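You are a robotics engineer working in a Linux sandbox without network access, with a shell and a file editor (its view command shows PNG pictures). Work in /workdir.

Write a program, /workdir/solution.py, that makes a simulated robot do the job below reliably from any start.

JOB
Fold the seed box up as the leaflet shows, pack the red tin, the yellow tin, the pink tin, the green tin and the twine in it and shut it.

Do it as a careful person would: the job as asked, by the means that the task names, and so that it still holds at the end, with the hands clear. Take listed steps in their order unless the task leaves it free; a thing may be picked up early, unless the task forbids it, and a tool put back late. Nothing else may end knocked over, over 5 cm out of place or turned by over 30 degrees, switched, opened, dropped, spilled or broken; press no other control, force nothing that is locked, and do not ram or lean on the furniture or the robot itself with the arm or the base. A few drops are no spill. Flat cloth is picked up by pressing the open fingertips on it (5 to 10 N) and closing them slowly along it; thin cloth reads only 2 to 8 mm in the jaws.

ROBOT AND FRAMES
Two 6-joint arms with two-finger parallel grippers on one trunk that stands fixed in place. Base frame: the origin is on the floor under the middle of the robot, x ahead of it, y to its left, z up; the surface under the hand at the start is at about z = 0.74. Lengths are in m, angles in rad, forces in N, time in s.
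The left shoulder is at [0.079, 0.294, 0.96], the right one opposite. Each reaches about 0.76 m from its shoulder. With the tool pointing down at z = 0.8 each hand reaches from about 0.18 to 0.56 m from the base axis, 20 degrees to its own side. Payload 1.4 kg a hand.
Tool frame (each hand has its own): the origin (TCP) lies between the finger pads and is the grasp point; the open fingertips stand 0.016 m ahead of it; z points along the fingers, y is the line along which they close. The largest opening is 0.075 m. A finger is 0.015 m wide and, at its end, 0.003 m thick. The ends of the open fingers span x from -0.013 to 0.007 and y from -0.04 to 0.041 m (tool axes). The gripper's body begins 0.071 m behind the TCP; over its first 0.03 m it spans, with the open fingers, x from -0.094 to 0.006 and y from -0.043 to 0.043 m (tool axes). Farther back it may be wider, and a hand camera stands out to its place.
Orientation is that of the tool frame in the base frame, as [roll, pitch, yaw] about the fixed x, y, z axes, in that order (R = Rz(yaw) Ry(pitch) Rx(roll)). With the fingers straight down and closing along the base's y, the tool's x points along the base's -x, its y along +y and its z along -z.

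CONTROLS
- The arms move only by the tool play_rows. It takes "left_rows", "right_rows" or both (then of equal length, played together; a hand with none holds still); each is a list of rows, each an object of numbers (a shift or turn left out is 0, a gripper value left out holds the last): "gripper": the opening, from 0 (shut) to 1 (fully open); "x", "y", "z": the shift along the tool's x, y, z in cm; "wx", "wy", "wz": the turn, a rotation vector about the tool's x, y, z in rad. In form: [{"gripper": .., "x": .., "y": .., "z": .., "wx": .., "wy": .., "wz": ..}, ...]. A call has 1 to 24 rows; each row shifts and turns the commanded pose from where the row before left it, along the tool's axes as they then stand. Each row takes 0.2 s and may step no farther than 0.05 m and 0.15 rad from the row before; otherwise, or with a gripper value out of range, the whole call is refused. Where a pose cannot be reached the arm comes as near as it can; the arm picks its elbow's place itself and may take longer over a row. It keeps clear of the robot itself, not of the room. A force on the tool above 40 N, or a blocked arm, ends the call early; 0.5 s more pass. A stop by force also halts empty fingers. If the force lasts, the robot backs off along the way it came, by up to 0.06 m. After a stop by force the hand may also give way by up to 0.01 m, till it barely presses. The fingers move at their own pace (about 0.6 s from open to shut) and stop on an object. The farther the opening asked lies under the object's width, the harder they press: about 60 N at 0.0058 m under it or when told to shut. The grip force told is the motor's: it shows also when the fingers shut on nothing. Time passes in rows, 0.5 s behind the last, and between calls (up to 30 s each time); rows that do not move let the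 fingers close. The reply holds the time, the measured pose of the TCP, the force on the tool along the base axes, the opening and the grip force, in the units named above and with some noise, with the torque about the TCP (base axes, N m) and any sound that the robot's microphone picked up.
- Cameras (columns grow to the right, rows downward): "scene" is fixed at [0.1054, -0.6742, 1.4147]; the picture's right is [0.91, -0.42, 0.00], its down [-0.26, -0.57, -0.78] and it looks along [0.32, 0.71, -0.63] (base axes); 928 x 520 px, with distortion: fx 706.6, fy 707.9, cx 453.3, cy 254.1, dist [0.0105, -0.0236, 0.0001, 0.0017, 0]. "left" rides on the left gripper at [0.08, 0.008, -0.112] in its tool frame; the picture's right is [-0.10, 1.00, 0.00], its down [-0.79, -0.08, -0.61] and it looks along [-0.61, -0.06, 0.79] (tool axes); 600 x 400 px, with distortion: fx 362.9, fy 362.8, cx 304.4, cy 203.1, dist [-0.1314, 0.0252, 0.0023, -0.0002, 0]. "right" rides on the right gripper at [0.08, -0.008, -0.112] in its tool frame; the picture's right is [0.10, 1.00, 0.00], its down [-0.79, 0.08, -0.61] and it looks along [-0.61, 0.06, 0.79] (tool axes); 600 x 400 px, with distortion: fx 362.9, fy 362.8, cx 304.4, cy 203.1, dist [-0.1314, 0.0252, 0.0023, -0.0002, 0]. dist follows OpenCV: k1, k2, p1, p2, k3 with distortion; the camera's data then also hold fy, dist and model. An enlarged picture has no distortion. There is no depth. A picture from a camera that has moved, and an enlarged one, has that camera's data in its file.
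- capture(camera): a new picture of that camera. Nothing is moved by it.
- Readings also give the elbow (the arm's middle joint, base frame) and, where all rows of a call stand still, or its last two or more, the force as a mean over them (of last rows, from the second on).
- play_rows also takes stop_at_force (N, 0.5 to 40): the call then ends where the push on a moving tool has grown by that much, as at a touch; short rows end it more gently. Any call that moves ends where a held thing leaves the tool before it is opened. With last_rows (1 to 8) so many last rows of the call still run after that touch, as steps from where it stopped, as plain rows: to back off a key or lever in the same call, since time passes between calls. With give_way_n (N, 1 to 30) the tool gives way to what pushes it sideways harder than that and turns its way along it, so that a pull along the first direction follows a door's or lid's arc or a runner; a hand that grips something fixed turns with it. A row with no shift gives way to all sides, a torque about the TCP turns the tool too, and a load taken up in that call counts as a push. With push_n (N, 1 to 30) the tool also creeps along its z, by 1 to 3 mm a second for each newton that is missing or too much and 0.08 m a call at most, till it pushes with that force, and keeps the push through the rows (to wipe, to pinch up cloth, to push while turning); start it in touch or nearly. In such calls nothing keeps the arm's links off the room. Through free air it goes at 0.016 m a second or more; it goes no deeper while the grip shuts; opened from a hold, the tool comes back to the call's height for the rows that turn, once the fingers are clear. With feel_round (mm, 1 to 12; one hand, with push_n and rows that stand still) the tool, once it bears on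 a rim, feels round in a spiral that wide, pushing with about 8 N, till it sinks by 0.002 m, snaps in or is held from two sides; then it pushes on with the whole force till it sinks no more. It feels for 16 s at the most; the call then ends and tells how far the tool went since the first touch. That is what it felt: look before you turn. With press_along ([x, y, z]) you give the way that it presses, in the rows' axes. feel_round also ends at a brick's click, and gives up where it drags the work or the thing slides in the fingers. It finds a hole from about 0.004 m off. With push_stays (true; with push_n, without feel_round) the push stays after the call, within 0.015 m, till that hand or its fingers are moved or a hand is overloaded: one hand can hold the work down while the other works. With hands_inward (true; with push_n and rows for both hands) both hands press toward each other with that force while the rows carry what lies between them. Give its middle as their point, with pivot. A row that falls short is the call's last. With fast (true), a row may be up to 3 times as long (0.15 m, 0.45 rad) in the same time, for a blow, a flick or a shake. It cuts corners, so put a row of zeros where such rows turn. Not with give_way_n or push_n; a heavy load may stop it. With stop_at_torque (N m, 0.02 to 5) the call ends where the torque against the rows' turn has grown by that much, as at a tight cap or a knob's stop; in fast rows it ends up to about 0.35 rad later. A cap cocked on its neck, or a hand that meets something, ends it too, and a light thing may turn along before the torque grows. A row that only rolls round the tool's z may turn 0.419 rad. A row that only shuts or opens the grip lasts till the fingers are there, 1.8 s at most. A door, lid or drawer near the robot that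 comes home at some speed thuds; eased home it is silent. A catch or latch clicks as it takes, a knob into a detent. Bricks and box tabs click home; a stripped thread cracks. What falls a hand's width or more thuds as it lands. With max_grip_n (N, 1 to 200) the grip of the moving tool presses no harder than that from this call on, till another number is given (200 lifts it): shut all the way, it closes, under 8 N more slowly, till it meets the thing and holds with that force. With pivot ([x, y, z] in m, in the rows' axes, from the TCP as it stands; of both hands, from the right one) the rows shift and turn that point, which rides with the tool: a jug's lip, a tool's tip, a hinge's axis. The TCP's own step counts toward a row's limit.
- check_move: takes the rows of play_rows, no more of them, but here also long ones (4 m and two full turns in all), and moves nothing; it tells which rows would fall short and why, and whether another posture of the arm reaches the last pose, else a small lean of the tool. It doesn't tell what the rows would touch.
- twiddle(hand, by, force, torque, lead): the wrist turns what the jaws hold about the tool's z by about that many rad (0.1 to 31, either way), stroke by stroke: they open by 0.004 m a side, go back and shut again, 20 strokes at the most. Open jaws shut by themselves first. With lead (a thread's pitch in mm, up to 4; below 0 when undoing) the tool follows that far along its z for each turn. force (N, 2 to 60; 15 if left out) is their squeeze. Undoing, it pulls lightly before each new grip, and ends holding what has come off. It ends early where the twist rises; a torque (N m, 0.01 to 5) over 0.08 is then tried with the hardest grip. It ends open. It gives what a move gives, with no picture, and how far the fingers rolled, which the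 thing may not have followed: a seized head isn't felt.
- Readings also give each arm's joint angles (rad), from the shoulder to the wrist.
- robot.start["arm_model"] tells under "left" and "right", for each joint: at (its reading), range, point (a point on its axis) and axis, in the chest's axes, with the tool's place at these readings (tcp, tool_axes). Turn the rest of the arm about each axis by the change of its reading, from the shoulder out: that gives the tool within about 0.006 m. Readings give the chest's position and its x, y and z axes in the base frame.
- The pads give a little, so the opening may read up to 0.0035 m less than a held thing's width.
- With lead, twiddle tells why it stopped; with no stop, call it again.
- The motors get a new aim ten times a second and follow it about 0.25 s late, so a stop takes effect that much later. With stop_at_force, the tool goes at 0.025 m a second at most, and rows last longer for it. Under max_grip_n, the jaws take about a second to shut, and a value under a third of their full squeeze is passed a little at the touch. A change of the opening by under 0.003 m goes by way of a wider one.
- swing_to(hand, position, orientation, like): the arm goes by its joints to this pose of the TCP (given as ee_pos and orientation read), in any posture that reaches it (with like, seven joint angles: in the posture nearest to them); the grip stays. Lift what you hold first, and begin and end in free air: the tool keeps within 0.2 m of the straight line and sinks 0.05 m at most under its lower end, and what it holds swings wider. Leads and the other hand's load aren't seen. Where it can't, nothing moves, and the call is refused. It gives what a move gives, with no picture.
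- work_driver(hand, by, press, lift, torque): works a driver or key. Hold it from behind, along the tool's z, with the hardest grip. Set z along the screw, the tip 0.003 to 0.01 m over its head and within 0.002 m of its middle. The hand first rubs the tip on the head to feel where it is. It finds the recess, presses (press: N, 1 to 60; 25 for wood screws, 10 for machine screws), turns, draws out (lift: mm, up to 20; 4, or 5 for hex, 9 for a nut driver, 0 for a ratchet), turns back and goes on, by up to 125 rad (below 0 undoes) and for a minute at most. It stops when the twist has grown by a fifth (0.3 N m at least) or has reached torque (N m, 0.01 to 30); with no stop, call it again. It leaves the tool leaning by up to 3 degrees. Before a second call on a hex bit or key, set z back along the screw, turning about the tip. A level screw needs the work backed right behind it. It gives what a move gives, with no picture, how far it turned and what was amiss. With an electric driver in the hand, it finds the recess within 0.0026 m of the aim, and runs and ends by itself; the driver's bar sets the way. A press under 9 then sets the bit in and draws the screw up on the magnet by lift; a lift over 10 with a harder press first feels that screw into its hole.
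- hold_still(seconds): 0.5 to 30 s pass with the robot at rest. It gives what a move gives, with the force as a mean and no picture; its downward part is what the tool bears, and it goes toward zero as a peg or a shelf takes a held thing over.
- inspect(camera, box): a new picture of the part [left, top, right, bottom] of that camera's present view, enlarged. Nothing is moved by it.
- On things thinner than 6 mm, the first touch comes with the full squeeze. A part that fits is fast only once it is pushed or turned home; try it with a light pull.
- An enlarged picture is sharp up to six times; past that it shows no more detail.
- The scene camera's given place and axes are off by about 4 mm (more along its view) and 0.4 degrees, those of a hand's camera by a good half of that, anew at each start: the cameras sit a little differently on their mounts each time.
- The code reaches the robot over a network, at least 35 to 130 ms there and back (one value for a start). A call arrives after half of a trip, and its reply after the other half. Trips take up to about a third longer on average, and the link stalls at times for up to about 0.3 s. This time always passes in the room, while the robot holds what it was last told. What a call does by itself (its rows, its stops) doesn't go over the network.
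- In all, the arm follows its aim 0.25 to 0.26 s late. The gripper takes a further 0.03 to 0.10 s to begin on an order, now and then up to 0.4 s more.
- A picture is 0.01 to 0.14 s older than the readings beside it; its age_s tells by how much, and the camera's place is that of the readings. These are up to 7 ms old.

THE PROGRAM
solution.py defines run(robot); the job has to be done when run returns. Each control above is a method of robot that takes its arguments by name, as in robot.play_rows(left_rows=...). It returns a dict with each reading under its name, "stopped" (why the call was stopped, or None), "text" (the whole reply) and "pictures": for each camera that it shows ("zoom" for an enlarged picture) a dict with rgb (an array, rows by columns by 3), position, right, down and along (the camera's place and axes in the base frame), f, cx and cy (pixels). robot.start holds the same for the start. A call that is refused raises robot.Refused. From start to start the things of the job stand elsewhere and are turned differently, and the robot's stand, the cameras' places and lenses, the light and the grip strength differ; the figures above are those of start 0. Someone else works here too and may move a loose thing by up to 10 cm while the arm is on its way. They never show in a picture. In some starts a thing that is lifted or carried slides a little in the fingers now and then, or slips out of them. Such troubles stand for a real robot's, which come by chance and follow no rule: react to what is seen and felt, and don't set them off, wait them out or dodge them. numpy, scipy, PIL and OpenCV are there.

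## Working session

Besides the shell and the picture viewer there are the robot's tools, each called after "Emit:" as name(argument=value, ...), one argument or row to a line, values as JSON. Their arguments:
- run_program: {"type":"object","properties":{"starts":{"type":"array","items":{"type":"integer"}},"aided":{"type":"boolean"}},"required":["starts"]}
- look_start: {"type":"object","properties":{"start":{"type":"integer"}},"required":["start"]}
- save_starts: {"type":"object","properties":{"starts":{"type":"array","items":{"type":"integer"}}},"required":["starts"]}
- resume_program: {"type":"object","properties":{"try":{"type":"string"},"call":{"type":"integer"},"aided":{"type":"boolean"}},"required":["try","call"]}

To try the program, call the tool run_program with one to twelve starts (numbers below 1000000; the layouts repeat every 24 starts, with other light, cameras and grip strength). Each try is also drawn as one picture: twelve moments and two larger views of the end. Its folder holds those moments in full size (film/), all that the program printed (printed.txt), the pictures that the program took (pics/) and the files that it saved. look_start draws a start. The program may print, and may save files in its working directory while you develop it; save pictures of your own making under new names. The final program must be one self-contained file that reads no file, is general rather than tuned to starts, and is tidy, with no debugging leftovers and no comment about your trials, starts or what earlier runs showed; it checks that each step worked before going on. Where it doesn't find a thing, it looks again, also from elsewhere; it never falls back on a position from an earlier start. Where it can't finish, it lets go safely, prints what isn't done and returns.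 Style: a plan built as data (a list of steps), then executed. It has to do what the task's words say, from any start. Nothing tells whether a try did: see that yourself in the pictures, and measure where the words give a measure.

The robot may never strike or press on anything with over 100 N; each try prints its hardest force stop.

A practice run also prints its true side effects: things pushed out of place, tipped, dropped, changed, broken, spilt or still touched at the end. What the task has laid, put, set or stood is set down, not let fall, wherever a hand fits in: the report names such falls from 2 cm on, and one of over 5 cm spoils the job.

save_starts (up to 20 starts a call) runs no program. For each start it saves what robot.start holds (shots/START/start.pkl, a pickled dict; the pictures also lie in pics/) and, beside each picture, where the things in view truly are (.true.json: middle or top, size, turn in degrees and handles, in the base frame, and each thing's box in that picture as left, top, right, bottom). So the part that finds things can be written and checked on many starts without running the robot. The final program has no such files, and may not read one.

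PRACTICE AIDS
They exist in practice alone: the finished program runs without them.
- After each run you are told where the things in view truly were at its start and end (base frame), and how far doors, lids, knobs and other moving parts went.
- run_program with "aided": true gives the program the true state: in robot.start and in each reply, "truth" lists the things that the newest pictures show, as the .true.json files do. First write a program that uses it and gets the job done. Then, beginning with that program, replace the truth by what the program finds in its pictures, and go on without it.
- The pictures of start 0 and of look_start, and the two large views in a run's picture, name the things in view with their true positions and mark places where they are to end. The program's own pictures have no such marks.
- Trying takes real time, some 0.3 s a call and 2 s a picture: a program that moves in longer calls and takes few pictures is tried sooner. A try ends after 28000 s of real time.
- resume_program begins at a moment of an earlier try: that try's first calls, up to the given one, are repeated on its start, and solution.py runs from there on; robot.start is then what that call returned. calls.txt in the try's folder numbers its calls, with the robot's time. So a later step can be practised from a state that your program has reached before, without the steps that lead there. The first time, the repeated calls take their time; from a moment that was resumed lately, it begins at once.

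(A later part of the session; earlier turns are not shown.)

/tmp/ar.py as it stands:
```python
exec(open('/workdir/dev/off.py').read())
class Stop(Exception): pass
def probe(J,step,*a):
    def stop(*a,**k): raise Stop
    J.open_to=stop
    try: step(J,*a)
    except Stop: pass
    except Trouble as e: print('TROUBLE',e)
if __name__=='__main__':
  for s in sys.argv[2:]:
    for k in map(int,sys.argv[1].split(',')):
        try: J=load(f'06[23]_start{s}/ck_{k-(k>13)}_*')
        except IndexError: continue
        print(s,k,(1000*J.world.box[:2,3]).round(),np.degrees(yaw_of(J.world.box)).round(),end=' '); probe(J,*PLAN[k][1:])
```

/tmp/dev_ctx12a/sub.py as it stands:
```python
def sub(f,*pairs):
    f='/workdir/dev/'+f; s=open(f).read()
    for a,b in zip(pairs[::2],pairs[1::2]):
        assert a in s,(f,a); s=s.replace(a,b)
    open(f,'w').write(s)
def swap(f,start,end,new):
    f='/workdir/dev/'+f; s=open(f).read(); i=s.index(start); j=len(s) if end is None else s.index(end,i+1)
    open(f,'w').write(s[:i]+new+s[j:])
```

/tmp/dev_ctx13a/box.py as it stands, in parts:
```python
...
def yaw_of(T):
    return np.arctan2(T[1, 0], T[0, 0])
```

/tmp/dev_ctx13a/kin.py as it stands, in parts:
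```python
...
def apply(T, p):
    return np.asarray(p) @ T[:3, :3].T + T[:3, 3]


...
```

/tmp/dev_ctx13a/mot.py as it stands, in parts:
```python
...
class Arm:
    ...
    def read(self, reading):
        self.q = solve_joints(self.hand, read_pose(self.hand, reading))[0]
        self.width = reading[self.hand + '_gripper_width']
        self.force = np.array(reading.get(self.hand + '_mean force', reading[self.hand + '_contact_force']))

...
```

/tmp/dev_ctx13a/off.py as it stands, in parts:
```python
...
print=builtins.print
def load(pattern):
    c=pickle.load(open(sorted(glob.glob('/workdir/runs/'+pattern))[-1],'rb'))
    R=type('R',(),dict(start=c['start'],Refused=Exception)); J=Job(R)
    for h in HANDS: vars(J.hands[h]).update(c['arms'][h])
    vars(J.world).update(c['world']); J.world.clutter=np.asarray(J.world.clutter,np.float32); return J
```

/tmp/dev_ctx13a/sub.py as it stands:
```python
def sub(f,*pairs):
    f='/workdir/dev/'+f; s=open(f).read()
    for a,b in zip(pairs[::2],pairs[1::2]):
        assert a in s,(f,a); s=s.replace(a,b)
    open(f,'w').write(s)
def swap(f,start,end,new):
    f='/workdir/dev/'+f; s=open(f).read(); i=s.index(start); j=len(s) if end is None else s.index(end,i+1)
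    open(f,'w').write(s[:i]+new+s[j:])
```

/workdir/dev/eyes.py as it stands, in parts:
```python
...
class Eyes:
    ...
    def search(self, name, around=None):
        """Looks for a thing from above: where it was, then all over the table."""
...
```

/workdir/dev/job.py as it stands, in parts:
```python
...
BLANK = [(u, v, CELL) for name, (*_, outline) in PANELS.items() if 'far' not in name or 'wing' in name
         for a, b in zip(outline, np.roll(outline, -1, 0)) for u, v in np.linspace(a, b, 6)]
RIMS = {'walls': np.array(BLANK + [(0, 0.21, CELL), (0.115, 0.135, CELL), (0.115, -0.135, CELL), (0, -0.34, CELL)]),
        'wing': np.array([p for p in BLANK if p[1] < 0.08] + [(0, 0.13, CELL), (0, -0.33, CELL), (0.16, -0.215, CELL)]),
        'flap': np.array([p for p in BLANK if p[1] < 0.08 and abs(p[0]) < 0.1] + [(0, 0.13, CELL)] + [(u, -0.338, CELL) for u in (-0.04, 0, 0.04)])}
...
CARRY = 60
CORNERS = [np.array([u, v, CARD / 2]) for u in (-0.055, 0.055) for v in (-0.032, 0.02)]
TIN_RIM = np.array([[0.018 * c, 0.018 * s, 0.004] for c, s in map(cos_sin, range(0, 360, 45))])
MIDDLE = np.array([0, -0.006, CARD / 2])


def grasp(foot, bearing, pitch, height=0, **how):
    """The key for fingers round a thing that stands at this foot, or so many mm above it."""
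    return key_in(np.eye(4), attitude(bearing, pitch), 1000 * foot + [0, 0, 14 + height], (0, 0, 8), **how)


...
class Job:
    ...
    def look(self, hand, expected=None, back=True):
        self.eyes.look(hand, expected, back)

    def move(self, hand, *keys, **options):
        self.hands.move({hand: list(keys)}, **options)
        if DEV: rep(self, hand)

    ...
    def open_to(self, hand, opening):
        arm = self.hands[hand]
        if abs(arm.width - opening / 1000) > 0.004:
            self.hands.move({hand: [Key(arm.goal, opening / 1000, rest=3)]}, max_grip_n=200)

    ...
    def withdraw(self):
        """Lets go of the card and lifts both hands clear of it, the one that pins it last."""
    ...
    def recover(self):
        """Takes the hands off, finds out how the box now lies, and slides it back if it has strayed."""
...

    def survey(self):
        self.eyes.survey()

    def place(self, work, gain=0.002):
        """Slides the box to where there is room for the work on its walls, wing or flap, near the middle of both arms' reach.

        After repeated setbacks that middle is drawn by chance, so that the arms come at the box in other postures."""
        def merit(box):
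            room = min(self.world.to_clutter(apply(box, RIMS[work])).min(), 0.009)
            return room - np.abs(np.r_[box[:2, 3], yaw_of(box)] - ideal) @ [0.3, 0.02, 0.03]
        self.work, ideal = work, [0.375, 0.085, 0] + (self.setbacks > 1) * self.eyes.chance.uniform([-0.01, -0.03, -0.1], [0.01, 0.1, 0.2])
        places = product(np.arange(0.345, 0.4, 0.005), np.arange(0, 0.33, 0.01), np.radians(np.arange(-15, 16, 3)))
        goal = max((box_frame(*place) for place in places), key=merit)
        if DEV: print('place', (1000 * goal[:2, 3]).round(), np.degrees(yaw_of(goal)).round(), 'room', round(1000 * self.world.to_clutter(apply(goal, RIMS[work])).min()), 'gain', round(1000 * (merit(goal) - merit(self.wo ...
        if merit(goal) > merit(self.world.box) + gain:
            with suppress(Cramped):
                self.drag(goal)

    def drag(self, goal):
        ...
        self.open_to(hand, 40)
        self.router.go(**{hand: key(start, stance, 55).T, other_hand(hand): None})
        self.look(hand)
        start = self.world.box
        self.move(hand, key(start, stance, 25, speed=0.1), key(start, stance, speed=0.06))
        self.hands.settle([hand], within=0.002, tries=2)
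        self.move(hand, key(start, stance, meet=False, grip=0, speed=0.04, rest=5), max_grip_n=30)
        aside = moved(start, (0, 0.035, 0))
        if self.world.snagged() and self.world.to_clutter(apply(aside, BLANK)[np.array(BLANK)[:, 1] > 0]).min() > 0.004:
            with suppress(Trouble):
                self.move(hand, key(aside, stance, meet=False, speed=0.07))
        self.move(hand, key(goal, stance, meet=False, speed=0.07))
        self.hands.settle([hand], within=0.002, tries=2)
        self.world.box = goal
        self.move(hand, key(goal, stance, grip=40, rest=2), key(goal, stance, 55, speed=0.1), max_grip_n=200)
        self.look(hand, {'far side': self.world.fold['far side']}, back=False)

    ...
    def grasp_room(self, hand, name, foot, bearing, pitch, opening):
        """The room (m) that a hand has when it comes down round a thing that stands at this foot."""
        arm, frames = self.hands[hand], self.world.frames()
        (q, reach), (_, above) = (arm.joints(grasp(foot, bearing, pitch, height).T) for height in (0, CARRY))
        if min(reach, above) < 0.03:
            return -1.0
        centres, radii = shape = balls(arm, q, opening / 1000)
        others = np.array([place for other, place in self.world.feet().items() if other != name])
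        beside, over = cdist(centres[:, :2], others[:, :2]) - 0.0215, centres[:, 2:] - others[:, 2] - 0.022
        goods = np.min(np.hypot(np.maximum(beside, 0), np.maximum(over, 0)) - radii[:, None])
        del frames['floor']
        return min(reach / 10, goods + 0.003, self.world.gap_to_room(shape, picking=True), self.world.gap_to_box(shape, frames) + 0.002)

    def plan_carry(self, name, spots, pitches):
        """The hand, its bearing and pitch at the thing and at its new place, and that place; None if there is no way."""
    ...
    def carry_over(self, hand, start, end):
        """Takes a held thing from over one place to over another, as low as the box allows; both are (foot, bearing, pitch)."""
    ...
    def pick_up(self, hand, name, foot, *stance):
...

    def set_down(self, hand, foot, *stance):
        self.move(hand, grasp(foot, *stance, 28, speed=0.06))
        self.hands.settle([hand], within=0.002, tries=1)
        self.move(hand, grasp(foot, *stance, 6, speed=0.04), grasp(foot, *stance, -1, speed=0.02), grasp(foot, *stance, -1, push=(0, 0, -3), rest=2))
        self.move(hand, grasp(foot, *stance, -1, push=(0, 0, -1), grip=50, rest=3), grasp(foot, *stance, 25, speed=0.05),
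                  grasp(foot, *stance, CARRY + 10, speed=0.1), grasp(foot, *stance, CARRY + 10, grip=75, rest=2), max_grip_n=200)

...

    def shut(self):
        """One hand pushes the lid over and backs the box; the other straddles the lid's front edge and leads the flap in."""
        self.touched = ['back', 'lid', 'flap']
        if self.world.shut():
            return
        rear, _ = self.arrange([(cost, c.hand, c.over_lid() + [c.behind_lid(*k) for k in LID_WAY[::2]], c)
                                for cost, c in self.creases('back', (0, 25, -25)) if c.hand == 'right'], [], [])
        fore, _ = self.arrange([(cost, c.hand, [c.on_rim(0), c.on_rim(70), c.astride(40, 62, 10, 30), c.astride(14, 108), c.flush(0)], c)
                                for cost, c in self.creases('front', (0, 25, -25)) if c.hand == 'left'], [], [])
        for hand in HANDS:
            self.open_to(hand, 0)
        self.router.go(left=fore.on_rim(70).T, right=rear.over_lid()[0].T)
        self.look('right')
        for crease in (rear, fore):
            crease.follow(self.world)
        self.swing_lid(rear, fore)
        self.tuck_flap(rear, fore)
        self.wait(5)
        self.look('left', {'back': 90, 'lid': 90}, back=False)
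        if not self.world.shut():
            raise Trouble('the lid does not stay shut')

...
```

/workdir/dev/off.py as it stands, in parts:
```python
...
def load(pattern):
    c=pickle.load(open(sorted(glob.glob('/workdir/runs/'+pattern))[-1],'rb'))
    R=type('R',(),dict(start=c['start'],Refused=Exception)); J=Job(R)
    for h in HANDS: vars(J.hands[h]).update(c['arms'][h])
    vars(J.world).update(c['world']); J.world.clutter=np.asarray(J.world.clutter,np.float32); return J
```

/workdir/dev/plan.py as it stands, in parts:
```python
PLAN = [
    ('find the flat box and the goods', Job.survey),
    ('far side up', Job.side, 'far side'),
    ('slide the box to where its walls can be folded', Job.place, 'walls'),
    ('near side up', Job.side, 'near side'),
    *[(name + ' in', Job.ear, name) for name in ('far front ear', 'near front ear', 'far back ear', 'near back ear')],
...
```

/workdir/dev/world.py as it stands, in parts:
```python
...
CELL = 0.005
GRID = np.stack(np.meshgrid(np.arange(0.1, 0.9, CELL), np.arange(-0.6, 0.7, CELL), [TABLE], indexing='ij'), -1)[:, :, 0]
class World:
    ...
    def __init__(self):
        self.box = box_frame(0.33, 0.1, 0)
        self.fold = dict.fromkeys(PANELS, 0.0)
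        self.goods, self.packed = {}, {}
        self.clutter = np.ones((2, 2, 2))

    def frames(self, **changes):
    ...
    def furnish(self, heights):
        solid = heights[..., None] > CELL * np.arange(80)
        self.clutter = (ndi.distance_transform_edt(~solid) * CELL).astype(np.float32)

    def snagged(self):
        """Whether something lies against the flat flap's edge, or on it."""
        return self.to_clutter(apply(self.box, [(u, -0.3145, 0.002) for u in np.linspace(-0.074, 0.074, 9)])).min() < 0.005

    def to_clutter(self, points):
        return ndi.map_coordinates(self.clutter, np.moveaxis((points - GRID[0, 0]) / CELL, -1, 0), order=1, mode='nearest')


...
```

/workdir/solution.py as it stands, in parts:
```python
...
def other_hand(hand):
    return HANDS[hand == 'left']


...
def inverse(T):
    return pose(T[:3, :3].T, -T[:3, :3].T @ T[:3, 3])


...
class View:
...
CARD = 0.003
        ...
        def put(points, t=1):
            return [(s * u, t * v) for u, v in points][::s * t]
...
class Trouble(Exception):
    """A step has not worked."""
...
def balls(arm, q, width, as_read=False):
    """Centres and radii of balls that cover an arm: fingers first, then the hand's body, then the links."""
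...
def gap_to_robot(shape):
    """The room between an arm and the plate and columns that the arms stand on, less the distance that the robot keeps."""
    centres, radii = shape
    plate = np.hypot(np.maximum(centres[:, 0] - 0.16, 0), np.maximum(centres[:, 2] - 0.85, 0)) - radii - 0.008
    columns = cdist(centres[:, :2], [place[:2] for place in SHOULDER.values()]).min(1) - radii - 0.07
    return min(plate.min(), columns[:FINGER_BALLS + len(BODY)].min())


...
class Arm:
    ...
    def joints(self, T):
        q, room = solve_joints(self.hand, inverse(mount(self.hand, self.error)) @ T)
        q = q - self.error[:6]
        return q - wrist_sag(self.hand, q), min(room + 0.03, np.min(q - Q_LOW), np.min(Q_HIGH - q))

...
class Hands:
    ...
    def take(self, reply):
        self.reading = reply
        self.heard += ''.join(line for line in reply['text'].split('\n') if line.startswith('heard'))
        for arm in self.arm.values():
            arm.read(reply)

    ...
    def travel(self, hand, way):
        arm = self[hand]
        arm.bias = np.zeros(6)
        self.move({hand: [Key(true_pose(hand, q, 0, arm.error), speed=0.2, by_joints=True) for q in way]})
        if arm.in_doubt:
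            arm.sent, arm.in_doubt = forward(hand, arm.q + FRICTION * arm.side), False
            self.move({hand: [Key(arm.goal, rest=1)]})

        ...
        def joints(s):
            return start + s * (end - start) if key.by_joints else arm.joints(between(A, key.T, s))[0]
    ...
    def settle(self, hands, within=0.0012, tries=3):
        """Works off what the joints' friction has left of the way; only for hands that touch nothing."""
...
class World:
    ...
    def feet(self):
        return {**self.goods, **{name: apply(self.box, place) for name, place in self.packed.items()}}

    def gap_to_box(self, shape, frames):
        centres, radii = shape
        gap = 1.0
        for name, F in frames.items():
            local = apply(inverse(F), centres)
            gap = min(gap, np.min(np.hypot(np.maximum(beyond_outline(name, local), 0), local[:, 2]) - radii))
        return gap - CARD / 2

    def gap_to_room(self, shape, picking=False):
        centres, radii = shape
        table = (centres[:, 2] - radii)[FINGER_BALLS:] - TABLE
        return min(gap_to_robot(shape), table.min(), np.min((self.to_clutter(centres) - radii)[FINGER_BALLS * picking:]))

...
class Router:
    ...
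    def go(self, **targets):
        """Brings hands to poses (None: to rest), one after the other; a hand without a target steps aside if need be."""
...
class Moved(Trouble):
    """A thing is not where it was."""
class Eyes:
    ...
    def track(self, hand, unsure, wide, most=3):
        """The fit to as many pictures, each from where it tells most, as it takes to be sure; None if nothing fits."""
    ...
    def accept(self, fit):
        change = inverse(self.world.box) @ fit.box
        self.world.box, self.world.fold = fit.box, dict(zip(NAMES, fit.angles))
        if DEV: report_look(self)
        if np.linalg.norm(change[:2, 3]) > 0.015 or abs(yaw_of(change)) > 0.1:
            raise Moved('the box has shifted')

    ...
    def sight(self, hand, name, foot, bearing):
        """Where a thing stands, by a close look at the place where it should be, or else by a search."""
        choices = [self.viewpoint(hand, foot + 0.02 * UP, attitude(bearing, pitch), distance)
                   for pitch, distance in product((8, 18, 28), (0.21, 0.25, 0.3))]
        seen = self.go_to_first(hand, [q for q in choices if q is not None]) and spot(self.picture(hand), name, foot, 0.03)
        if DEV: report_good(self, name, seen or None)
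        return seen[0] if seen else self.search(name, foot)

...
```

```bash
cd /workdir; cat > /tmp/e2.py <<'EOF'
exec(open('/workdir/dev/sub.py').read())
sub('world.py',"        self.clutter = np.ones((2, 2, 2))\n","        self.clutter, self.depth = np.ones((2, 2, 2)), np.zeros((2, 2))\n",
"astype(np.float32)\n\n    def snagged","astype(np.float32)\n        self.depth = ndi.distance_transform_edt(heights > 0) * CELL\n\n    def snagged",
'''    def to_clutter(self, points):''','''    def room_on_table(self, points):
        """The least distance of these points from the clutter; below zero, how deep they lie in it."""
        cells = (points - GRID[0, 0])[:, :2].T / CELL
        return np.min(self.to_clutter(points) - ndi.map_coordinates(self.depth, cells, order=1, mode='nearest'))

    def to_clutter(self, points):''')
sub('job.py',"(0.115, -0.135, CELL), (0, -0.34, CELL)])","(0.115, -0.135, CELL)])",
"[(0, 0.13, CELL), (0, -0.33, CELL), (0.16, -0.215, CELL)]","[(0, 0.13, CELL), (0.16, -0.215, CELL)]",
'''            room = min(self.world.to_clutter(apply(box, RIMS[work])).min(), 0.009)
            return room - np.abs(np.r_[box[:2, 3], yaw_of(box)] - ideal) @ [0.3, 0.02, 0.03]''',
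'''            room = min(self.world.room_on_table(apply(box, RIMS[work])), 0.009)
            return room - np.abs(np.r_[box[:2, 3], yaw_of(box)] - ideal) @ [0.3, 0.02, 0.03] - max(0.365 - box[0, 3], 0)''',
"round(1000 * self.world.to_clutter(apply(goal, RIMS[work])).min())","round(1000 * self.world.room_on_table(apply(goal, RIMS[work])))",
"self.world.to_clutter(apply(aside, BLANK)[np.array(BLANK)[:, 1] > 0]).min() > 0.004","self.world.room_on_table(apply(aside, [p for p in BLANK if p[1] > 0])) > 0.004")
sub('off.py',"; return J","; J.world.depth=ndi.distance_transform_edt(J.world.clutter[...,0]==0)*CELL; return J")
EOF
python3 /tmp/e2.py; dev/mk d1
cat > /tmp/pl.py <<'EOF'
exec(open('/tmp/ar.py').read().split("if __name__")[0])
import io
for s in sys.argv[1:]:
    J=load(f'{s}/ck_2_*'); print('##',s)
    for k in (2,3,4,5,6,7,8,9,10,11,12,13,14):
        if PLAN[k][1] is Job.place: J.drag=lambda g:setattr(J.world,'box',g)
        if k in (5,6,7,9): J.world.fold.update({PLAN[k][2]:90} if k<8 else dict(front=90,top=90,inner=90)); continue
        out=[]; print=lambda *a,**k:out.append(' '.join(map(str,a))); probe(J,*PLAN[k][1:]); print=builtins.print
        o=' '.join(out); print(k, o[6:60] if 'place' in o else o.split()[1] if 'arrange' in o else o,end=' | ')
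        if k in (3,4,10,12): J.world.fold[PLAN[k][2]]=88
    print()
EOF
python3 /tmp/pl.py 066_start27 063_start24 066_start25 066_start28 066_start33 063_start34 063_start29 063_start30 066_start31 066_start35 063_start26 063_start32
grep -h "^good" runs/06[2-6]_start*/log.txt | python3 -c "
import sys,re,numpy as np
R=[]
for l in sys.stdin:
    m=re.search(r' ([\d.]+) \[ *(\S+?)\. +(\S+?)\.\]',l)
    if m: R.append((float(m[1]),np.hypot(float(m[2]),float(m[3])),l.split()[2]))
    else: print(l[:40].strip())
R.sort(); print(len(R)); print([(a,round(b),c) for a,b,c in R[:22]]); print(sorted([(round(b),a,c) for a,b,c in R])[-12:])"; sed -n 26,55p dev/goods.py
```

```text
## 066_start27
2 [365.  30.] 3.0 room 5 gain 15.6 | 3 -0.0018 | 4 0.0196 | 8 0.0099 | 10 0.0077 | 11 [375.  40.] -3.0 room 15 gain 6.7 | 12 -0.0002 | 13 [375.  80.] 0.0 room 37 gain 19.5 | 14 0.0189 | 
## 063_start24
2 [375. 120.] 0.0 room 11 gain 136.8 | 3 0.0101 | 4 0.0198 | 8 0.0058 | 10 -0.0059 | 11 [375. 120.] 0.0 room 11 gain 0.0 | 12 0.0016 | 13 [375. 150.] 0.0 room 18 gain 21.4 | 14 0.0158 | 
## 066_start25
2 [375. 220.] 0.0 room 9 gain 62.9 | 3 0.0024 | 4 0.0196 | 8 0.0032 | 10 -0.004 | 11 [375. 220.] 0.0 room 15 gain 0.0 | 12 -0.0007 | 13 [375. 240.] 0.0 room 12 gain 21.6 | 14 0.006 | 
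## 066_start28
2 [375. 220.] 0.0 room 11 gain 8.9 | 3 0.0027 | 4 0.0196 | 8 0.0025 | 10 -0.0042 | 11 [375. 220.] 0.0 room 11 gain 0.0 | 12 -0.0041 | 13 [375. 240.] 0.0 room 12 gain 21.6 | 14 0.0072 | 
## 066_start33
2 [375. 240.] 0.0 room 11 gain 130.2 | 3 0.0086 | 4 0.0196 | 8 0.0024 | 10 -0.0043 | 11 [375. 240.] 0.0 room 11 gain 0.0 | 12 -0.0029 | 13 [375. 270.] 0.0 room 17 gain 22.9 | 14 0.0101 | 
## 063_start34
2 [375. 190.] 0.0 room 9 gain 29.7 | 3 0.0096 | 4 0.0097 | 8 0.0023 | 10 0.0016 | 11 [375. 120.] 0.0 room 11 gain 1.4 | 12 0.0009 | 13 [375. 140.] 0.0 room 12 gain 1.0 | 14 0.0146 | 
## 063_start29
2 [375.  80.] 0.0 room 21 gain 16.0 | 3 0.0104 | 4 0.0192 | 8 0.0074 | 10 0.0025 | 11 [375.  80.] 0.0 room 10 gain 0.0 | 12 0.0015 | 13 [375.  90.] 0.0 room 12 gain 10.0 | 14 0.0136 | 
## 063_start30
2 [370. 130.] 0.0 room 11 gain 49.3 | 3 0.0095 | 4 0.0196 | 8 0.0048 | 10 -0.0053 | 11 [375. 170.] -6.0 room 8 gain 23.9 | 12 -0.0017 | 13 [375. 150.] 0.0 room 13 gain 3.5 | 14 0.0146 | 
## 066_start31
2 [375.  20.] 0.0 room 10 gain 6.7 | 3 0.0106 | 4 0.018 | 8 0.0092 | 10 0.0024 | 11 [375.  80.] 0.0 room 35 gain 1.2 | 12 -0.0004 | 13 [375.  80.] 0.0 room 52 gain 19.7 | 14 0.0191 | 
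## 066_start35
2 [375.  10.] 0.0 room 11 gain 66.5 | 3 0.0073 | 4 0.018 | 8 0.0108 | 10 0.0036 | 11 [375.  80.] 0.0 room 20 gain 15.4 | 12 0.0019 | 13 [375.  80.] 0.0 room 48 gain 0.0 | 14 0.0191 | 
## 063_start26
2 [370.  20.] 0.0 room 11 gain 85.4 | 3 0.0009 | 4 0.0182 | 8 0.0107 | 10 0.0023 | 11 [375.  80.] 0.0 room 14 gain 16.7 | 12 0.002 | 13 [375.  80.] 0.0 room 49 gain 0.0 | 14 0.0191 | 
## 063_start32
2 [375.  80.] 0.0 room 25 gain 85.9 | 3 0.0119 | 4 0.0182 | 8 0.0053 | 10 0.0019 | 11 [375.  80.] 0.0 room 25 gain 0.0 | 12 0.0006 | 13 [375.  90.] 0.0 room 12 gain 10.0 | 14 0.0168 | 
good v97 green tin None None |
good v99 green tin None None | green [30
good v127 green tin None None | box 375
good v106 green tin None None | green [4
good v120 red tin None None |
good v116 twine None None |
good v90 pink tin None None | pink [423
326
[(0.2, 1, 'green'), (0.21, 1, 'green'), (0.23, 1, 'green'), (0.23, 2, 'green'), (0.27, 1, 'yellow'), (0.29, 2, 'green'), (0.3, 2, 'yellow'), (0.33, 1, 'red'), (0.33, 34, 'red'), (0.35, 2, 'red'), (0.36, 2, 'twine'), (0.38, 3, 'green'), (0.39, 0, 'twine'), (0.4, 2, 'twine'), (0.41, 1, 'twine'), (0.41, 1, 'yellow'), (0.41, 2, 'pink'), (0.41, 2, 'twine'), (0.42, 2, 'twine'), (0.44, 2, 'green'), (0.44, 3, 'twine'), (0.45, 5, 'twine')]
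[(7, 0.77, 'pink'), (7, 0.87, 'red'), (7, 0.89, 'pink'), (7, 0.89, 'red'), (7, 0.9, 'pink'), (7, 0.95, 'pink'), (7, 1.04, 'yellow'), (9, 0.49, 'twine'), (10, 0.74, 'green'), (13, 0.78, 'red'), (15, 0.81, 'red'), (34, 0.33, 'red')]
def spot(view, name, centre, reach):
    """The middle of a thing's foot and how clearly its top shows, searched within reach (m) of a place; or None."""
    height, _, tint = GOODS[name]
    x, y = np.meshgrid(*[np.arange(c - reach - 0.025, c + reach + 0.025, 0.001) for c in centre[:2]], indexing='ij')
    points = np.dstack([x, y, 0 * x + centre[2] + height])
    seen = in_sight(view, points[::5, ::5])
    if seen.sum() < 40:
        return None
    rows, columns = (np.flatnonzero(seen.any(axis)) for axis in (1, 0))
    points = points[5 * rows[0]:5 * rows[-1] + 5, 5 * columns[0]:5 * columns[-1] + 5]
    log = sample(view, np.log(view.rgb.astype(np.float32) + 4), points)
    colour, light = log[..., ::2] - log[..., 1:2], log.mean(2)
    if tint:
        label, size = ring_mean(colour, 0, 12), np.linalg.norm(tint)
        contrast = (ring_mean(colour, 16, 19) - label) / size
        along, aside = contrast @ unit(tint), np.abs(contrast @ (unit(tint)[::-1] * [1, -1]))
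        score = along - aside - (ring_spread(colour, 16, 19) + ring_spread(colour, 0, 12)) / size
        score *= (aside < 0.35 * along) & (np.linalg.norm(label, axis=2) < 0.35)
    else:
        darkest = cv2.erode(cv2.blur(light, (2, 2)), (np.abs(np.hypot(*np.mgrid[-9:10, -9:10]) - 8) < 1).astype(np.uint8))
        score = 2 * (darkest - ring_mean(light, 0, 2)) - 3 * ring_spread(light, 6, 16) - 5 * ring_spread(colour, 6, 16)
        score *= (ring_mean(colour, 6, 16) @ [1, -1] > 0.5) & (ring_spread(light, 6, 16) < 0.14) & (ring_spread(light, 22, 25) > 0.05)
    score = cv2.GaussianBlur((score * (ring_mean(in_sight(view, points).astype(np.float32), 0, 19) > 0.97)).astype(np.float32), (5, 5), 1)
    i, j = np.unravel_index(score.argmax(), score.shape)
    if score[i, j] < 0.2:
        return None
    near = np.s_[max(i - 3, 0):i + 4, max(j - 3, 0):j + 4]
    weight = np.maximum(score[near] - 0.8 * score[i, j], 0).ravel()
    return np.average(points[near].reshape(-1, 3), 0, weight) - height * UP, score[i, j]
```

```bash
cd /workdir; F="== 16 " N=34 A=1 dev/lg 066 25 | grep -v "view\|level" | cut -c1-190; grep -n "side effects\|fall\|fell" runs/066_start25/printed.txt | head; ls runs/066_start25 | head -5
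```

```text
## 25
== 16 pack the yellow tin
carry yellow tin 5.6 left [-12.  28.] [22. 28.] [-55.  20.]
good v87 yellow tin 0.99 [4. 1.] | 
[1022] L 253 -69 40 e -2 2 -1 w60.0/0 n 0 0 -0 | 
[1025] L 254 -70 21 e 0 1 -1 w60.0/0 n 0 0 0 | 
[1027] L 255 -71 17 e 1 0 -0 w60.0/0 n 0 0 0 | 
[1029] L 256 -71 17 e 2 -1 -1 w40.9/38 n -1 0 1 | 
[1030] L 252 -71 70 e -2 0 -8 w40.9/38 n -1 0 2 | yellow [618 194 809]
way [12, 12, 11, 11, 10, 10, 9, 9]
[1034] L -53 22 75 e 2 2 -0 w40.9/38 n -1 -1 1 | yellow [311 272 816]
look v88 err -1 1 1 inner:96/91 | 
TROUBLE [<2098 in pack>, <2081 in carry>, <2046 in set_down>] left hand out of reach, approached as far as the arm can: row 3 (row 3: the arm would meet the robot's body; short by 0.01 m and
look v90 err -2 1 1 inner:97/91 | yellow [305 272 753]
place [375. 240.] 0.0 room 12 gain 1.5
carry yellow tin 4.8 left [-23.  12.] [41. 12.] [-55. -32.]
good v91 yellow tin 0.64 [1. 1.] | 
[1056] L -61 21 38 e -3 0 -1 w59.7/0 n 0 0 1 | 
[1059] L -57 22 22 e 0 1 1 w59.7/0 n 0 0 -2 | 
[1060] L -58 21 16 e 0 0 0 w59.7/0 n 0 0 -0 | 
[1062] L -57 22 15 e 0 0 -1 w40.9/38 n 0 0 1 | 
[1064] L -54 21 78 e 4 0 2 w40.9/38 n 0 0 -1 | yellow [309 272 817]
way [13, 11, 12, 10, 11, 9, 10, 8]
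[1066] L -54 -34 75 e 1 -2 -0 w40.9/38 n 0 0 1 | yellow [311 218 813]
look v92 err -2 1 1 inner:96/91 | 
[1069] L -56 -33 43 e -1 -1 -0 w40.9/38 n 0 0 -0 | yellow [308 218 781]
[1072] L -55 -33 15 e 0 -1 0 w40.9/38 n 0 0 -3 | yellow [310 217 753]
[1075] L -53 -33 86 e 2 -1 1 w74.7/0 n 0 0 -0 | 
good v93 yellow tin 0.74 [-1.  1.] | 
-- call 579 t 1077 cpu 9
== 17 pack the pink tin
calls.txt
ck_10_683.1.pkl
ck_11_771.7.pkl
ck_12_773.1.pkl
ck_13_859.2.pkl
```

```bash
cd /workdir; cat > /tmp/e3.py <<'EOF'
exec(open('/workdir/dev/sub.py').read())
sub('job.py','''            room = min(self.world.room_on_table(apply(box, RIMS[work])), 0.009)
            return room - np.abs(''','''            now, later = (np.clip(self.world.room_on_table(apply(box, RIMS[w])), least, 0.009) for w, least in ((work, -1), ('flap', -0.005)))
            return now + 0.2 * later - np.abs(''',
"        return min(reach / 10, goods + 0.003, self.world.gap_to_room(shape, picking=True), self.world.gap_to_box(shape, frames) + 0.002)",
'''        return min(reach / 10, goods + 0.003, self.world.gap_to_room(shape, picking=True), self.world.gap_to_box(shape, frames) + 0.002,
                   gap_to_robot(balls(arm, q, opening / 1000, as_read=True)) + 0.002)''')
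swap('job.py','    def set_down(self','    def shut(self)','''    def lower(self, hand, foot, *stance):
        self.move(hand, grasp(foot, *stance, 28, speed=0.06))
        self.hands.settle([hand], within=0.002, tries=1)
        self.move(hand, grasp(foot, *stance, 6, speed=0.04), grasp(foot, *stance, -1, speed=0.02), grasp(foot, *stance, -1, push=(0, 0, -3), rest=2))

    def release(self, hand, foot, *stance):
        self.move(hand, grasp(foot, *stance, -1, push=(0, 0, -1), grip=50, rest=3), grasp(foot, *stance, 25, speed=0.05),
                  grasp(foot, *stance, CARRY + 10, speed=0.1), grasp(foot, *stance, CARRY + 10, grip=75, rest=2), max_grip_n=200)

    def put_back(self, hand, name, foot, take, put):
        """Sets a thing that is still held down where it was taken; one that has slipped out is expected below the hand."""
        arm = self.hands[hand]
        middle = apply(arm.T, [0, 0, 0.008])
        here = np.r_[middle[:2], foot[2]]
        if arm.width < 0.03 or self.hands.reading[hand + '_finger_force'] < 10:
            self.world.goods[name] = here
            return
        if middle[2] < foot[2] + CARRY / 1000:
            self.hands.travel(hand, [arm.joints(grasp(here, *put, CARRY).T)[0]])
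        self.router.go(**{other_hand(hand): None})
        self.carry_over(hand, (here, *put), (foot, *take))
        self.lower(hand, foot, *take)
        self.release(hand, foot, *take)

    def carry(self, name, hand, take, put, place):
        """Looks closely at a thing, picks it up, looks at the box and sets the thing down in it."""
        before = self.world.feet()[name]
        self.open_to(hand, 75)
        self.router.go(**{other_hand(hand): None})
        foot = self.world.goods[name] = self.eyes.sight(hand, name, before, take[0])
        self.world.packed.pop(name, None)
        if np.linalg.norm(foot - before) > 0.012:
            raise Moved(f'the {name} has shifted')
        self.pick_up(hand, name, foot, *take)
        try:
            self.carry_over(hand, (foot, *take), (apply(self.world.box, place), *put))
            self.hands.settle([hand], within=0.003, tries=1)
            fit = self.eyes.track(hand, [], False, most=1)
            if fit:
                self.eyes.accept(fit)
            else:
                self.look(other_hand(hand), back=False)
            target = apply(self.world.box, place)
            self.lower(hand, target, *put)
        except Trouble:
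            self.put_back(hand, name, foot, take, put)
            raise
        self.world.goods[name] = target
        self.release(hand, target, *put)
        self.world.goods[name] = self.eyes.sight(hand, name, target, put[0])
        place = apply(inverse(self.world.box), self.world.goods[name])
        if abs(place[0]) > 0.066 or not -0.048 < place[1] < 0.034:
            raise Trouble(f'the {name} is not well inside the box')
        self.world.packed[name] = place

    def pack(self, name):
        """Brings a thing to a free corner of the box, by way of its middle if need be; the last one stays there."""
        self.touched = []
        taken = np.array([place for other, place in self.world.packed.items() if other != name] + [np.ones(3)])
        corners = [place for place in CORNERS if cdist([place], taken).min() > 0.035]
        plan = corners and self.plan_carry(name, corners, PITCHES)
        if not plan:
            plan = self.plan_carry(name, [MIDDLE], PITCHES)
            if plan and corners:
                self.carry(name, *plan)
                plan = self.plan_carry(name, corners, PITCHES)
        if not plan:
            raise Trouble(f'the hands cannot bring the {name} into the box')
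        self.carry(name, *plan)

''')
sub('job.py',"MIDDLE = np.array([0, -0.006, CARD / 2])\n","MIDDLE = np.array([0, -0.006, CARD / 2])\nPITCHES = (20, 28, 36, 12, 44, 52)\n")
sub('job.py','''    def survey(self):''','''    def leave(self):
        """Takes both hands off the work and parks them."""
        with suppress(Trouble, self.robot.Refused):
            self.withdraw()
            self.router.go(left=None, right=None)

    def survey(self):''')
EOF
python3 /tmp/e3.py
cat > dev/main.py <<'EOF'
TRIES = 6


def carry_out(job, title, step, *arguments):
    """Tries a step till it has worked, and tells whether it has; a thing that has been moved counts as half a failure."""
    failures, job.setbacks = 0, 0
    while failures < TRIES:
        try:
            if job.setbacks:
                job.recover()
            step(job, *arguments)
            return True
        except (Trouble, job.robot.Refused) as trouble:
            print(f'{title}: {trouble}')
            failures += 0.5 if isinstance(trouble, Moved) else 1
            job.setbacks += 1
    return False


def run(robot):
    job, undone = Job(robot), list(PLAN)
    try:
        while undone and carry_out(job, *undone[0]):
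            undone.pop(0)
    finally:
        job.leave()
        print('Not done: ' + '; '.join(title for title, *_ in undone) if undone else 'The box is folded, packed and shut.')
EOF
cat > dev/fin.py <<'EOF'
import re,subprocess
parts=[open(f'/workdir/dev/{f}.py').read().strip('\n') for f in 'kin cam box mot world flat track goods eyes job plan main'.split()]
s='\n\n\n'.join(parts)+'\n'
s='\n'.join(l.rstrip() for l in s.split('\n') if not re.match(r'\s*(if DEV:|rep\(|snap\()',l))
assert not re.search(r'DEV|\brep\(|snap\(|truth|pickle',s)
open('/workdir/solution.py','w').write(s); subprocess.run(['python3','-m','py_compile','/workdir/solution.py']); print(len(s),s.count('\n'))
EOF
python3 dev/fin.py; python3 -m pyflakes solution.py 2>&1 | head; head -30 solution.py; dev/mk d1; timeout 550 python3 dev/dry.py 1 9 4 2>&1 | grep -v "^way\|^level" | cut -c1-150
```

```text
121298 2235
python3.13: No module named pyflakes
import copy
import re
from collections import namedtuple
from contextlib import suppress
from functools import partial
from itertools import product

import cv2
import numpy as np
from scipy import ndimage as ndi
from scipy.optimize import least_squares
from scipy.spatial.distance import cdist
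from scipy.spatial.transform import Rotation as Rot

HANDS = ('left', 'right')
TABLE = 0.74
UP = np.array([0.0, 0.0, 1.0])
TIP = np.array([0.0, 0.0, 0.016])


def other_hand(hand):
    return HANDS[hand == 'left']


def unit(v):
    v = np.asarray(v, float)
    return v / np.linalg.norm(v)


def rot(axis, angle):
##### 1
far side up: arrange 0.0052 ['left', 25, -1, 0] [40, -100]
TROUBLE the far side does not come up []
slide the box : place [375. 220.] 0.0 room 10 gain 61.1
near side up: arrange 0.0078 ['left', 25, 1, 0] [20, -100]
TROUBLE the near side does not come up []
far front ear : arrange 0.0196 ('left', -1, 0, 82) [0, -250]
near front ear: arrange 0.0198 ('left', -1, 0, 82) [60, -250]
far back ear i: arrange 0.0163 ('left', 1, 0, 90) [-60, -250]
near back ear : arrange 0.0183 ('left', 1, 0, 82) [60, -250]
front wall up: arrange 0.0076 ['left', 0, 1, 15] [0, -50]
TROUBLE the inner is not in the jaws []
inner wall rol: arrange 0.0076 ['left', -55, 1, 0] [0, -50]
near wing up: arrange -0.004 ['right', -230, 1, 15] [20, -165]
slide the box : place [375. 240.] 0.0 room 30 gain 2.3
far wing up: arrange 0.0 ['right', -230, -1, 30] [-20, -145]
slide the box : place [375. 250.] 0.0 room 18 gain 0.1
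lid flap up: arrange 0.003 ['right', -25, -1, 30] [0, -50]
TROUBLE the flap is not in the jaws []
pack the red t: carry red tin 7.1 left [-4. 28.] [ 9. 28.] [55. 20.]
pack the yello: carry yellow tin 5.0 left [-41.  52.] [-74.  52.] [ 55. -32.]
pack the pink : carry pink tin 4.3 left [-2. 36.] [-109.   36.] [-55. -32.]
pack the green: carry green tin 2.0 right [48. 52.] [110.  52.] [-55.  20.]
carry green tin 7.7 left [-23.  36.] [-12.  36.] [ 0. -6.]
carry green tin 5.4 left [-12.  20.] [36. 20.] [-55.  20.]
pack the twine: carry twine 7.7 left [-29.  36.] [-12.  36.] [ 0. -6.]
lid over and f: ##### 9
far side up: arrange 0.0032 ['left', 25, 1, 0] [40, -100]
TROUBLE the far side does not come up []
slide the box : place [375. 220.] 0.0 room 10 gain 89.7
near side up: arrange 0.0065 ['left', 25, 1, 0] [-40, -100]
TROUBLE the near side does not come up []
far front ear : arrange 0.0196 ('left', -1, 0, 82) [0, -250]
near front ear: arrange 0.0198 ('left', -1, 0, 82) [60, -250]
far back ear i: arrange 0.0178 ('left', 1, 0, 82) [-60, -250]
near back ear : arrange 0.0183 ('left', 1, 0, 82) [60, -250]
front wall up: arrange 0.007 ['left', 0, 1, 15] [0, -50]
TROUBLE the inner is not in the jaws []
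inner wall rol: arrange 0.007 ['left', -55, 1, 0] [0, -50]
near wing up: arrange -0.0051 ['right', -230, 1, 15] [20, -165]
slide the box : place [375. 240.] 0.0 room 30 gain 2.3
far wing up: arrange -0.0015 ['right', -230, -1, 30] [10, -145]
slide the box : place [375. 250.] 0.0 room 18 gain 0.1
lid flap up: arrange 0.0066 ['right', -25, -1, 30] [0, -50]
TROUBLE the flap is not in the jaws []
pack the red t: carry red tin 6.3 left [-42.  44.] [54. 44.] [55. 20.]
pack the yello: carry yellow tin 5.3 left [-37.  44.] [-109.   44.] [-55. -32.]
pack the pink : carry pink tin 5.2 left [29. 52.] [-74.  52.] [ 55. -32.]
pack the green: carry green tin 2.8 left [-9. 28.] [21. 28.] [-55.  20.]
carry green tin 7.8 left [-9. 28.] [-12.  28.] [ 0. -6.]
carry green tin 5.4 left [-12.  20.] [36. 20.] [-55.  20.]
pack the twine: carry twine 7.8 left [-3. 28.] [-12.  28.] [ 0. -6.]
lid over and f: ##### 4
far side up: arrange 0.0068 ['left', 25, -1, 0] [-20, -50]
TROUBLE the far side does not come up []
slide the box : place [375. 220.] 0.0 room 10 gain 12.0
near side up: arrange 0.0087 ['left', 25, -1, 0] [-40, -100]
TROUBLE the near side does not come up []
far front ear : arrange 0.018 ('left', -1, 0, 82) [0, -250]
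near front ear: arrange 0.0198 ('left', -1, 0, 82) [60, -250]
far back ear i: arrange 0.0162 ('left', 1, 0, 90) [-60, -250]
near back ear : arrange 0.0183 ('left', 1, 0, 82) [60, -250]
front wall up: arrange 0.0069 ['left', 0, 1, 15] [0, -50]
TROUBLE the inner is not in the jaws []
inner wall rol: arrange 0.0069 ['left', -55, 1, 0] [-30, -35]
near wing up: arrange -0.0042 ['right', -230, 1, 15] [20, -165]
slide the box : place [375. 240.] 0.0 room 25 gain 2.3
far wing up: arrange 0.0 ['right', -230, -1, 30] [-20, -145]
slide the box : place [375. 250.] 0.0 room 18 gain 0.1
lid flap up: arrange 0.0076 ['right', -25, -1, 30] [0, -50]
TROUBLE the flap is not in the jaws []
pack the red t: carry red tin 7.6 left [-4. 20.] [-24.  20.] [-55.  20.]
pack the yello: carry yellow tin 7.6 left [-11.  20.] [-6. 20.] [55. 20.]
pack the pink : carry pink tin 5.2 left [-63.  52.] [-74.  52.] [ 55. -32.]
pack the green: carry green tin 4.3 left [-24.  36.] [-109.   36.] [-55. -32.]
pack the twine: carry twine 7.7 right [30. 36.] [59. 36.] [ 0. -6.]
lid over and f: 
```

Emit:
run_program(
  starts=[48,49,50,51,52,53,54,55,56,57,58,59],
  aided=true,
)

```text
start 48: the program ran to its end; ended at 1451 s after 665 calls; force stops 0; side effects: none; picture: runs/067_start48/film.png
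truly, at the start (base frame, m): seed box middle [0.29, 0.097, 0.741], turned 173.0 degrees; red tin middle [0.596, 0.084, 0.755], turned -31.0 degrees; seed box inside top [0.29, 0.095, 0.743], turned 173.0 degrees; yellow tin middle [0.595, 0.018, 0.755], turned -14.0 degrees; pink tin middle [0.593, -0.048, 0.755], turned 3.0 degrees; green tin middle [0.592, -0.114, 0.755], turned 20.0 degrees; twine middle [0.59, -0.18, 0.756], turned -91.0 degrees; seed box lid middle [0.264, -0.101, 0.741], turned to -0.0 degrees (shut 90.0, open 0.0); seed box lid flap middle [0.252, -0.192, 0.741], turned to 0.0 degrees (shut 90.0, open 0.0); seed box front wall middle [0.303, 0.198, 0.741], turned to -0.0 degrees (shut 90.0, open 0.0); hand towel middle [0.34, -0.266, 0.76]; seed box left lid wing middle [0.374, -0.118, 0.741], turned to 0.0 degrees (shut 90.0, open 0.0); seed box wall top middle [0.307, 0.227, 0.741], turned to 0.0 degrees (shut 90.0, open 0.0); seed box inner wall middle [0.311, 0.255, 0.741], turned to 0.0 degrees (shut 90.0, open 0.0); seed box left front ear middle [0.424, 0.183, 0.741], turned to -0.0 degrees (shut 90.0, open 0.0); seed box left side middle [0.411, 0.081, 0.741], turned to -0.0 degrees (shut 90.0, open 0.0)
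truly, at the end (base frame, m): seed box middle [0.381, 0.166, 0.741], turned 178.0 degrees; red sock middle [0.264, -0.469, 0.767]; red sock middle [0.397, -0.465, 0.765]; dark wooden tray middle [0.328, -0.465, 0.76], turned -90.0 degrees; hand towel middle [0.342, -0.265, 0.76]; seed box wall top middle [0.384, 0.239, 0.793], turned to 87.1 degrees (shut 90.0, open 0.0); seed box front wall middle [0.384, 0.242, 0.767], turned to 89.4 degrees (shut 90.0, open 0.0); seed box inner wall middle [0.384, 0.235, 0.768], turned to 92.1 degrees (shut 90.0, open 0.0); seed box lid flap middle [0.384, 0.231, 0.768], turned to 86.3 degrees (shut 90.0, open 0.0); green t-shirt middle [0.563, 0.438, 0.779]; seed box right side middle [0.285, 0.169, 0.767], turned to 89.5 degrees (shut 90.0, open 0.0); seed box right lid wing middle [0.293, 0.164, 0.772], turned to 102.3 degrees (shut 90.0, open 0.0); seed box lid middle [0.381, 0.159, 0.791], turned to 93.5 degrees (shut 90.0, open 0.0); folded grey t-shirt middle [0.623, -0.435, 0.771], turned -89.0 degrees; folded blue t-shirt middle [0.633, -0.431, 0.75], turned -91.0 degrees; seed box left side middle [0.478, 0.162, 0.767], turned to 89.5 degrees (shut 90.0, open 0.0)
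truly, parts that move: seed box lid turns from 90 (shut) to 0 (open) degrees: -0 at the start, -0.1 to 93.5 on the way, 93.5 at the end; seed box lid flap turns from 90 (shut) to 0 (open) degrees: 0 at the start, -2 to 113.5 on the way, 86.3 at the end; seed box front wall turns from 90 (shut) to 0 (open) degrees: -0 at the start, -2.2 to 93.3 on the way, 89.4 at the end; seed box left lid wing turns from 90 (shut) to 0 (open) degrees: 0 at the start, 0 to 172 on the way, 102 at the end; seed box wall top turns from 90 (shut) to 0 (open) degrees: 0 at the start, -0.6 to 89.7 on the way, 87.1 at the end; seed box inner wall turns from 90 (shut) to 0 (open) degrees: 0 at the start, -0.2 to 124.3 on the way, 92.1 at the end; seed box left front ear turns from 90 (shut) to 0 (open) degrees: -0 at the start, -1.1 to 151.8 on the way, 89.6 at the end; seed box left side turns from 90 (shut) to 0 (open) degrees: -0 at the start, -0 to 135.2 on the way, 89.5 at the end

start 49: the program did not end by itself; ended at 1081 s after 549 calls; force stops 0; side effects: swap box is still touched; picture: runs/067_start49/film.png
truly, at the start (base frame, m): seed box middle [0.329, 0.241, 0.741], turned 154.0 degrees; red tin middle [0.625, 0.259, 0.755], turned -33.0 degrees; seed box inside top [0.328, 0.239, 0.743], turned 154.0 degrees; yellow tin middle [0.622, 0.194, 0.755], turned -16.0 degrees; pink tin middle [0.619, 0.128, 0.755], turned 1.0 degrees; green tin middle [0.615, 0.062, 0.755], turned 18.0 degrees; twine middle [0.612, -0.004, 0.756], turned -93.0 degrees; red sock middle [0.264, -0.369, 0.767]; dark wooden tray middle [0.328, -0.365, 0.76], turned -90.0 degrees; red sock middle [0.397, -0.365, 0.765]; seed box right side middle [0.219, 0.295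, 0.741], turned to 0.0 degrees (shut 90.0, open 0.0); seed box right front ear middle [0.265, 0.387, 0.741], turned to -0.0 degrees (shut 90.0, open 0.0); seed box front wall middle [0.374, 0.332, 0.741], turned to -0.0 degrees (shut 90.0, open 0.0); seed box right back ear middle [0.174, 0.204, 0.741], turned to 0.0 degrees (shut 90.0, open 0.0); seed box back wall middle [0.283, 0.149, 0.741], turned to -0.0 degrees (shut 90.0, open 0.0); seed box wall top middle [0.387, 0.358, 0.741], turned to -0.0 degrees (shut 90.0, open 0.0)
truly, at the end (base frame, m): seed box middle [0.378, 0.247, 0.741], turned -180.0 degrees; red tin middle [0.625, 0.259, 0.755], turned -33.0 degrees; seed box inside top [0.378, 0.246, 0.743], turned -180.0 degrees; yellow tin middle [0.622, 0.194, 0.755], turned -16.0 degrees; pink tin middle [0.619, 0.128, 0.755], turned 1.0 degrees; green tin middle [0.615, 0.062, 0.755], turned 18.0 degrees; twine middle [0.612, -0.004, 0.756], turned -93.0 degrees; seed box back wall middle [0.378, 0.145, 0.745], turned to 7.8 degrees (shut 90.0, open 0.0); seed box right back ear middle [0.309, 0.173, 0.767], turned to 88.4 degrees (shut 90.0, open 0.0); seed box left back ear middle [0.446, 0.174, 0.767], turned to 88.7 degrees (shut 90.0, open 0.0); seed box right lid wing middle [0.29, 0.048, 0.777], turned to 103.2 degrees (shut 90.0, open 0.0); seed box right side middle [0.281, 0.247, 0.767], turned to 89.1 degrees (shut 90.0, open 0.0); seed box left side middle [0.474, 0.248, 0.767], turned to 89.1 degrees (shut 90.0, open 0.0); seed box inner wall middle [0.377, 0.317, 0.768], turned to 91.2 degrees (shut 90.0, open 0.0); seed box front wall middle [0.377, 0.324, 0.767], turned to 89.4 degrees (shut 90.0, open 0.0); seed box wall top middle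 [0.377, 0.321, 0.793], turned to 88.0 degrees (shut 90.0, open 0.0)
truly, parts that move: seed box right side turns from 90 (shut) to 0 (open) degrees: 0 at the start, 0 to 135.9 on the way, 89.1 at the end; seed box right front ear turns from 90 (shut) to 0 (open) degrees: -0 at the start, -1.9 to 151.8 on the way, 89.6 at the end; seed box front wall turns from 90 (shut) to 0 (open) degrees: -0 at the start, -1 to 92.8 on the way, 89.4 at the end; seed box right back ear turns from 90 (shut) to 0 (open) degrees: 0 at the start, -2 to 151.3 on the way, 88.4 at the end; seed box back wall turns from 90 (shut) to 0 (open) degrees: -0 at the start, -0.9 to 31.5 on the way, 7.8 at the end; seed box wall top turns from 90 (shut) to 0 (open) degrees: -0 at the start, -0 to 89.3 on the way, 88 at the end; seed box lid turns from 90 (shut) to 0 (open) degrees: -0 at the start, -0.6 to 15 on the way, 15 at the end; seed box left lid wing turns from 90 (shut) to 0 (open) degrees: 0 at the start, 0 to 163.4 on the way, 97.1 at the end

start 50: the program ran to its end; ended at 1553 s after 741 calls; force stops 0; side effects: none; picture: runs/067_start50/film.png
truly, at the start (base frame, m): seed box middle [0.314, 0.003, 0.741], turned 151.0 degrees; red tin middle [0.561, -0.179, 0.755], turned 127.0 degrees; seed box inside top [0.313, 0.002, 0.743], turned 151.0 degrees; yellow tin middle [0.587, -0.118, 0.755], turned 144.0 degrees; pink tin middle [0.613, -0.057, 0.755], turned 161.0 degrees; green tin middle [0.638, 0.004, 0.755], turned 178.0 degrees; twine middle [0.664, 0.065, 0.756], turned 67.0 degrees; seed box back wall middle [0.264, -0.086, 0.741], turned to -0.0 degrees (shut 90.0, open 0.0); seed box left back ear middle [0.371, -0.145, 0.741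], turned to 0.0 degrees (shut 90.0, open 0.0); seed box left lid wing middle [0.312, -0.228, 0.741], turned to 0.0 degrees (shut 90.0, open 0.0); seed box lid middle [0.216, -0.171, 0.741], turned to -0.0 degrees (shut 90.0, open 0.0); seed box right side middle [0.207, 0.063, 0.741], turned to 0.0 degrees (shut 90.0, open 0.0); seed box right front ear middle [0.257, 0.152, 0.741], turned to -0.0 degrees (shut 90.0, open 0.0); seed box left side middle [0.42, -0.056, 0.741], turned to 0.0 degrees (shut 90.0, open 0.0); seed box front wall middle [0.364, 0.093, 0.741], turned to -0.0 degrees (shut 90.0, open 0.0); seed box wall top middle [0.378, 0.118, 0.741], turned to -0.0 degrees (shut 90.0, open 0.0)
truly, at the end (base frame, m): seed box middle [0.379, 0.074, 0.741], turned 179.0 degrees; hand towel middle [0.34, -0.366, 0.76]; red sock middle [0.264, -0.569, 0.767]; red sock middle [0.397, -0.565, 0.765]; dark wooden tray middle [0.328, -0.565, 0.76], turned -90.0 degrees; green t-shirt middle [0.56, 0.34, 0.779]; seed box wall top middle [0.38, 0.148, 0.793], turned to 87.6 degrees (shut 90.0, open 0.0); folded grey t-shirt middle [0.623, -0.535, 0.771], turned -89.0 degrees; seed box front wall middle [0.38, 0.151, 0.767], turned to 89.4 degrees (shut 90.0, open 0.0); seed box inner wall middle [0.38, 0.144, 0.768], turned to 91.6 degrees (shut 90.0, open 0.0); folded blue t-shirt middle [0.633, -0.531, 0.75], turned -91.0 degrees; seed box lid flap middle [0.38, 0.14, 0.766], turned to 85.3 degrees (shut 90.0, open 0.0)
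truly, parts that move: seed box back wall turns from 90 (shut) to 0 (open) degrees: -0 at the start, -2.4 to 90.5 on the way, 87.7 at the end; seed box left back ear turns from 90 (shut) to 0 (open) degrees: 0 at the start, -5.6 to 150.7 on the way, 89.6 at the end; seed box left lid wing turns from 90 (shut) to 0 (open) degrees: 0 at the start, 0 to 172 on the way, 102.1 at the end; seed box lid turns from 90 (shut) to 0 (open) degrees: -0 at the start, -1.1 to 94.4 on the way, 94.4 at the end; seed box right side turns from 90 (shut) to 0 (open) degrees: 0 at the start, 0 to 141 on the way, 89.6 at the end; seed box right front ear turns from 90 (shut) to 0 (open) degrees: -0 at the start, -10.1 to 152 on the way, 89.6 at the end; seed box left side turns from 90 (shut) to 0 (open) degrees: 0 at the start, 0 to 138.4 on the way, 89.6 at the end; seed box front wall turns from 90 (shut) to 0 (open) degrees: -0 at the start, -4.2 to 92.1 on the way, 89.4 at the end

start 51: the program ran to its end; ended at 1623 s after 751 calls; force stops 1, the hardest at 40 N; side effects: none; picture: runs/067_start51/film.png
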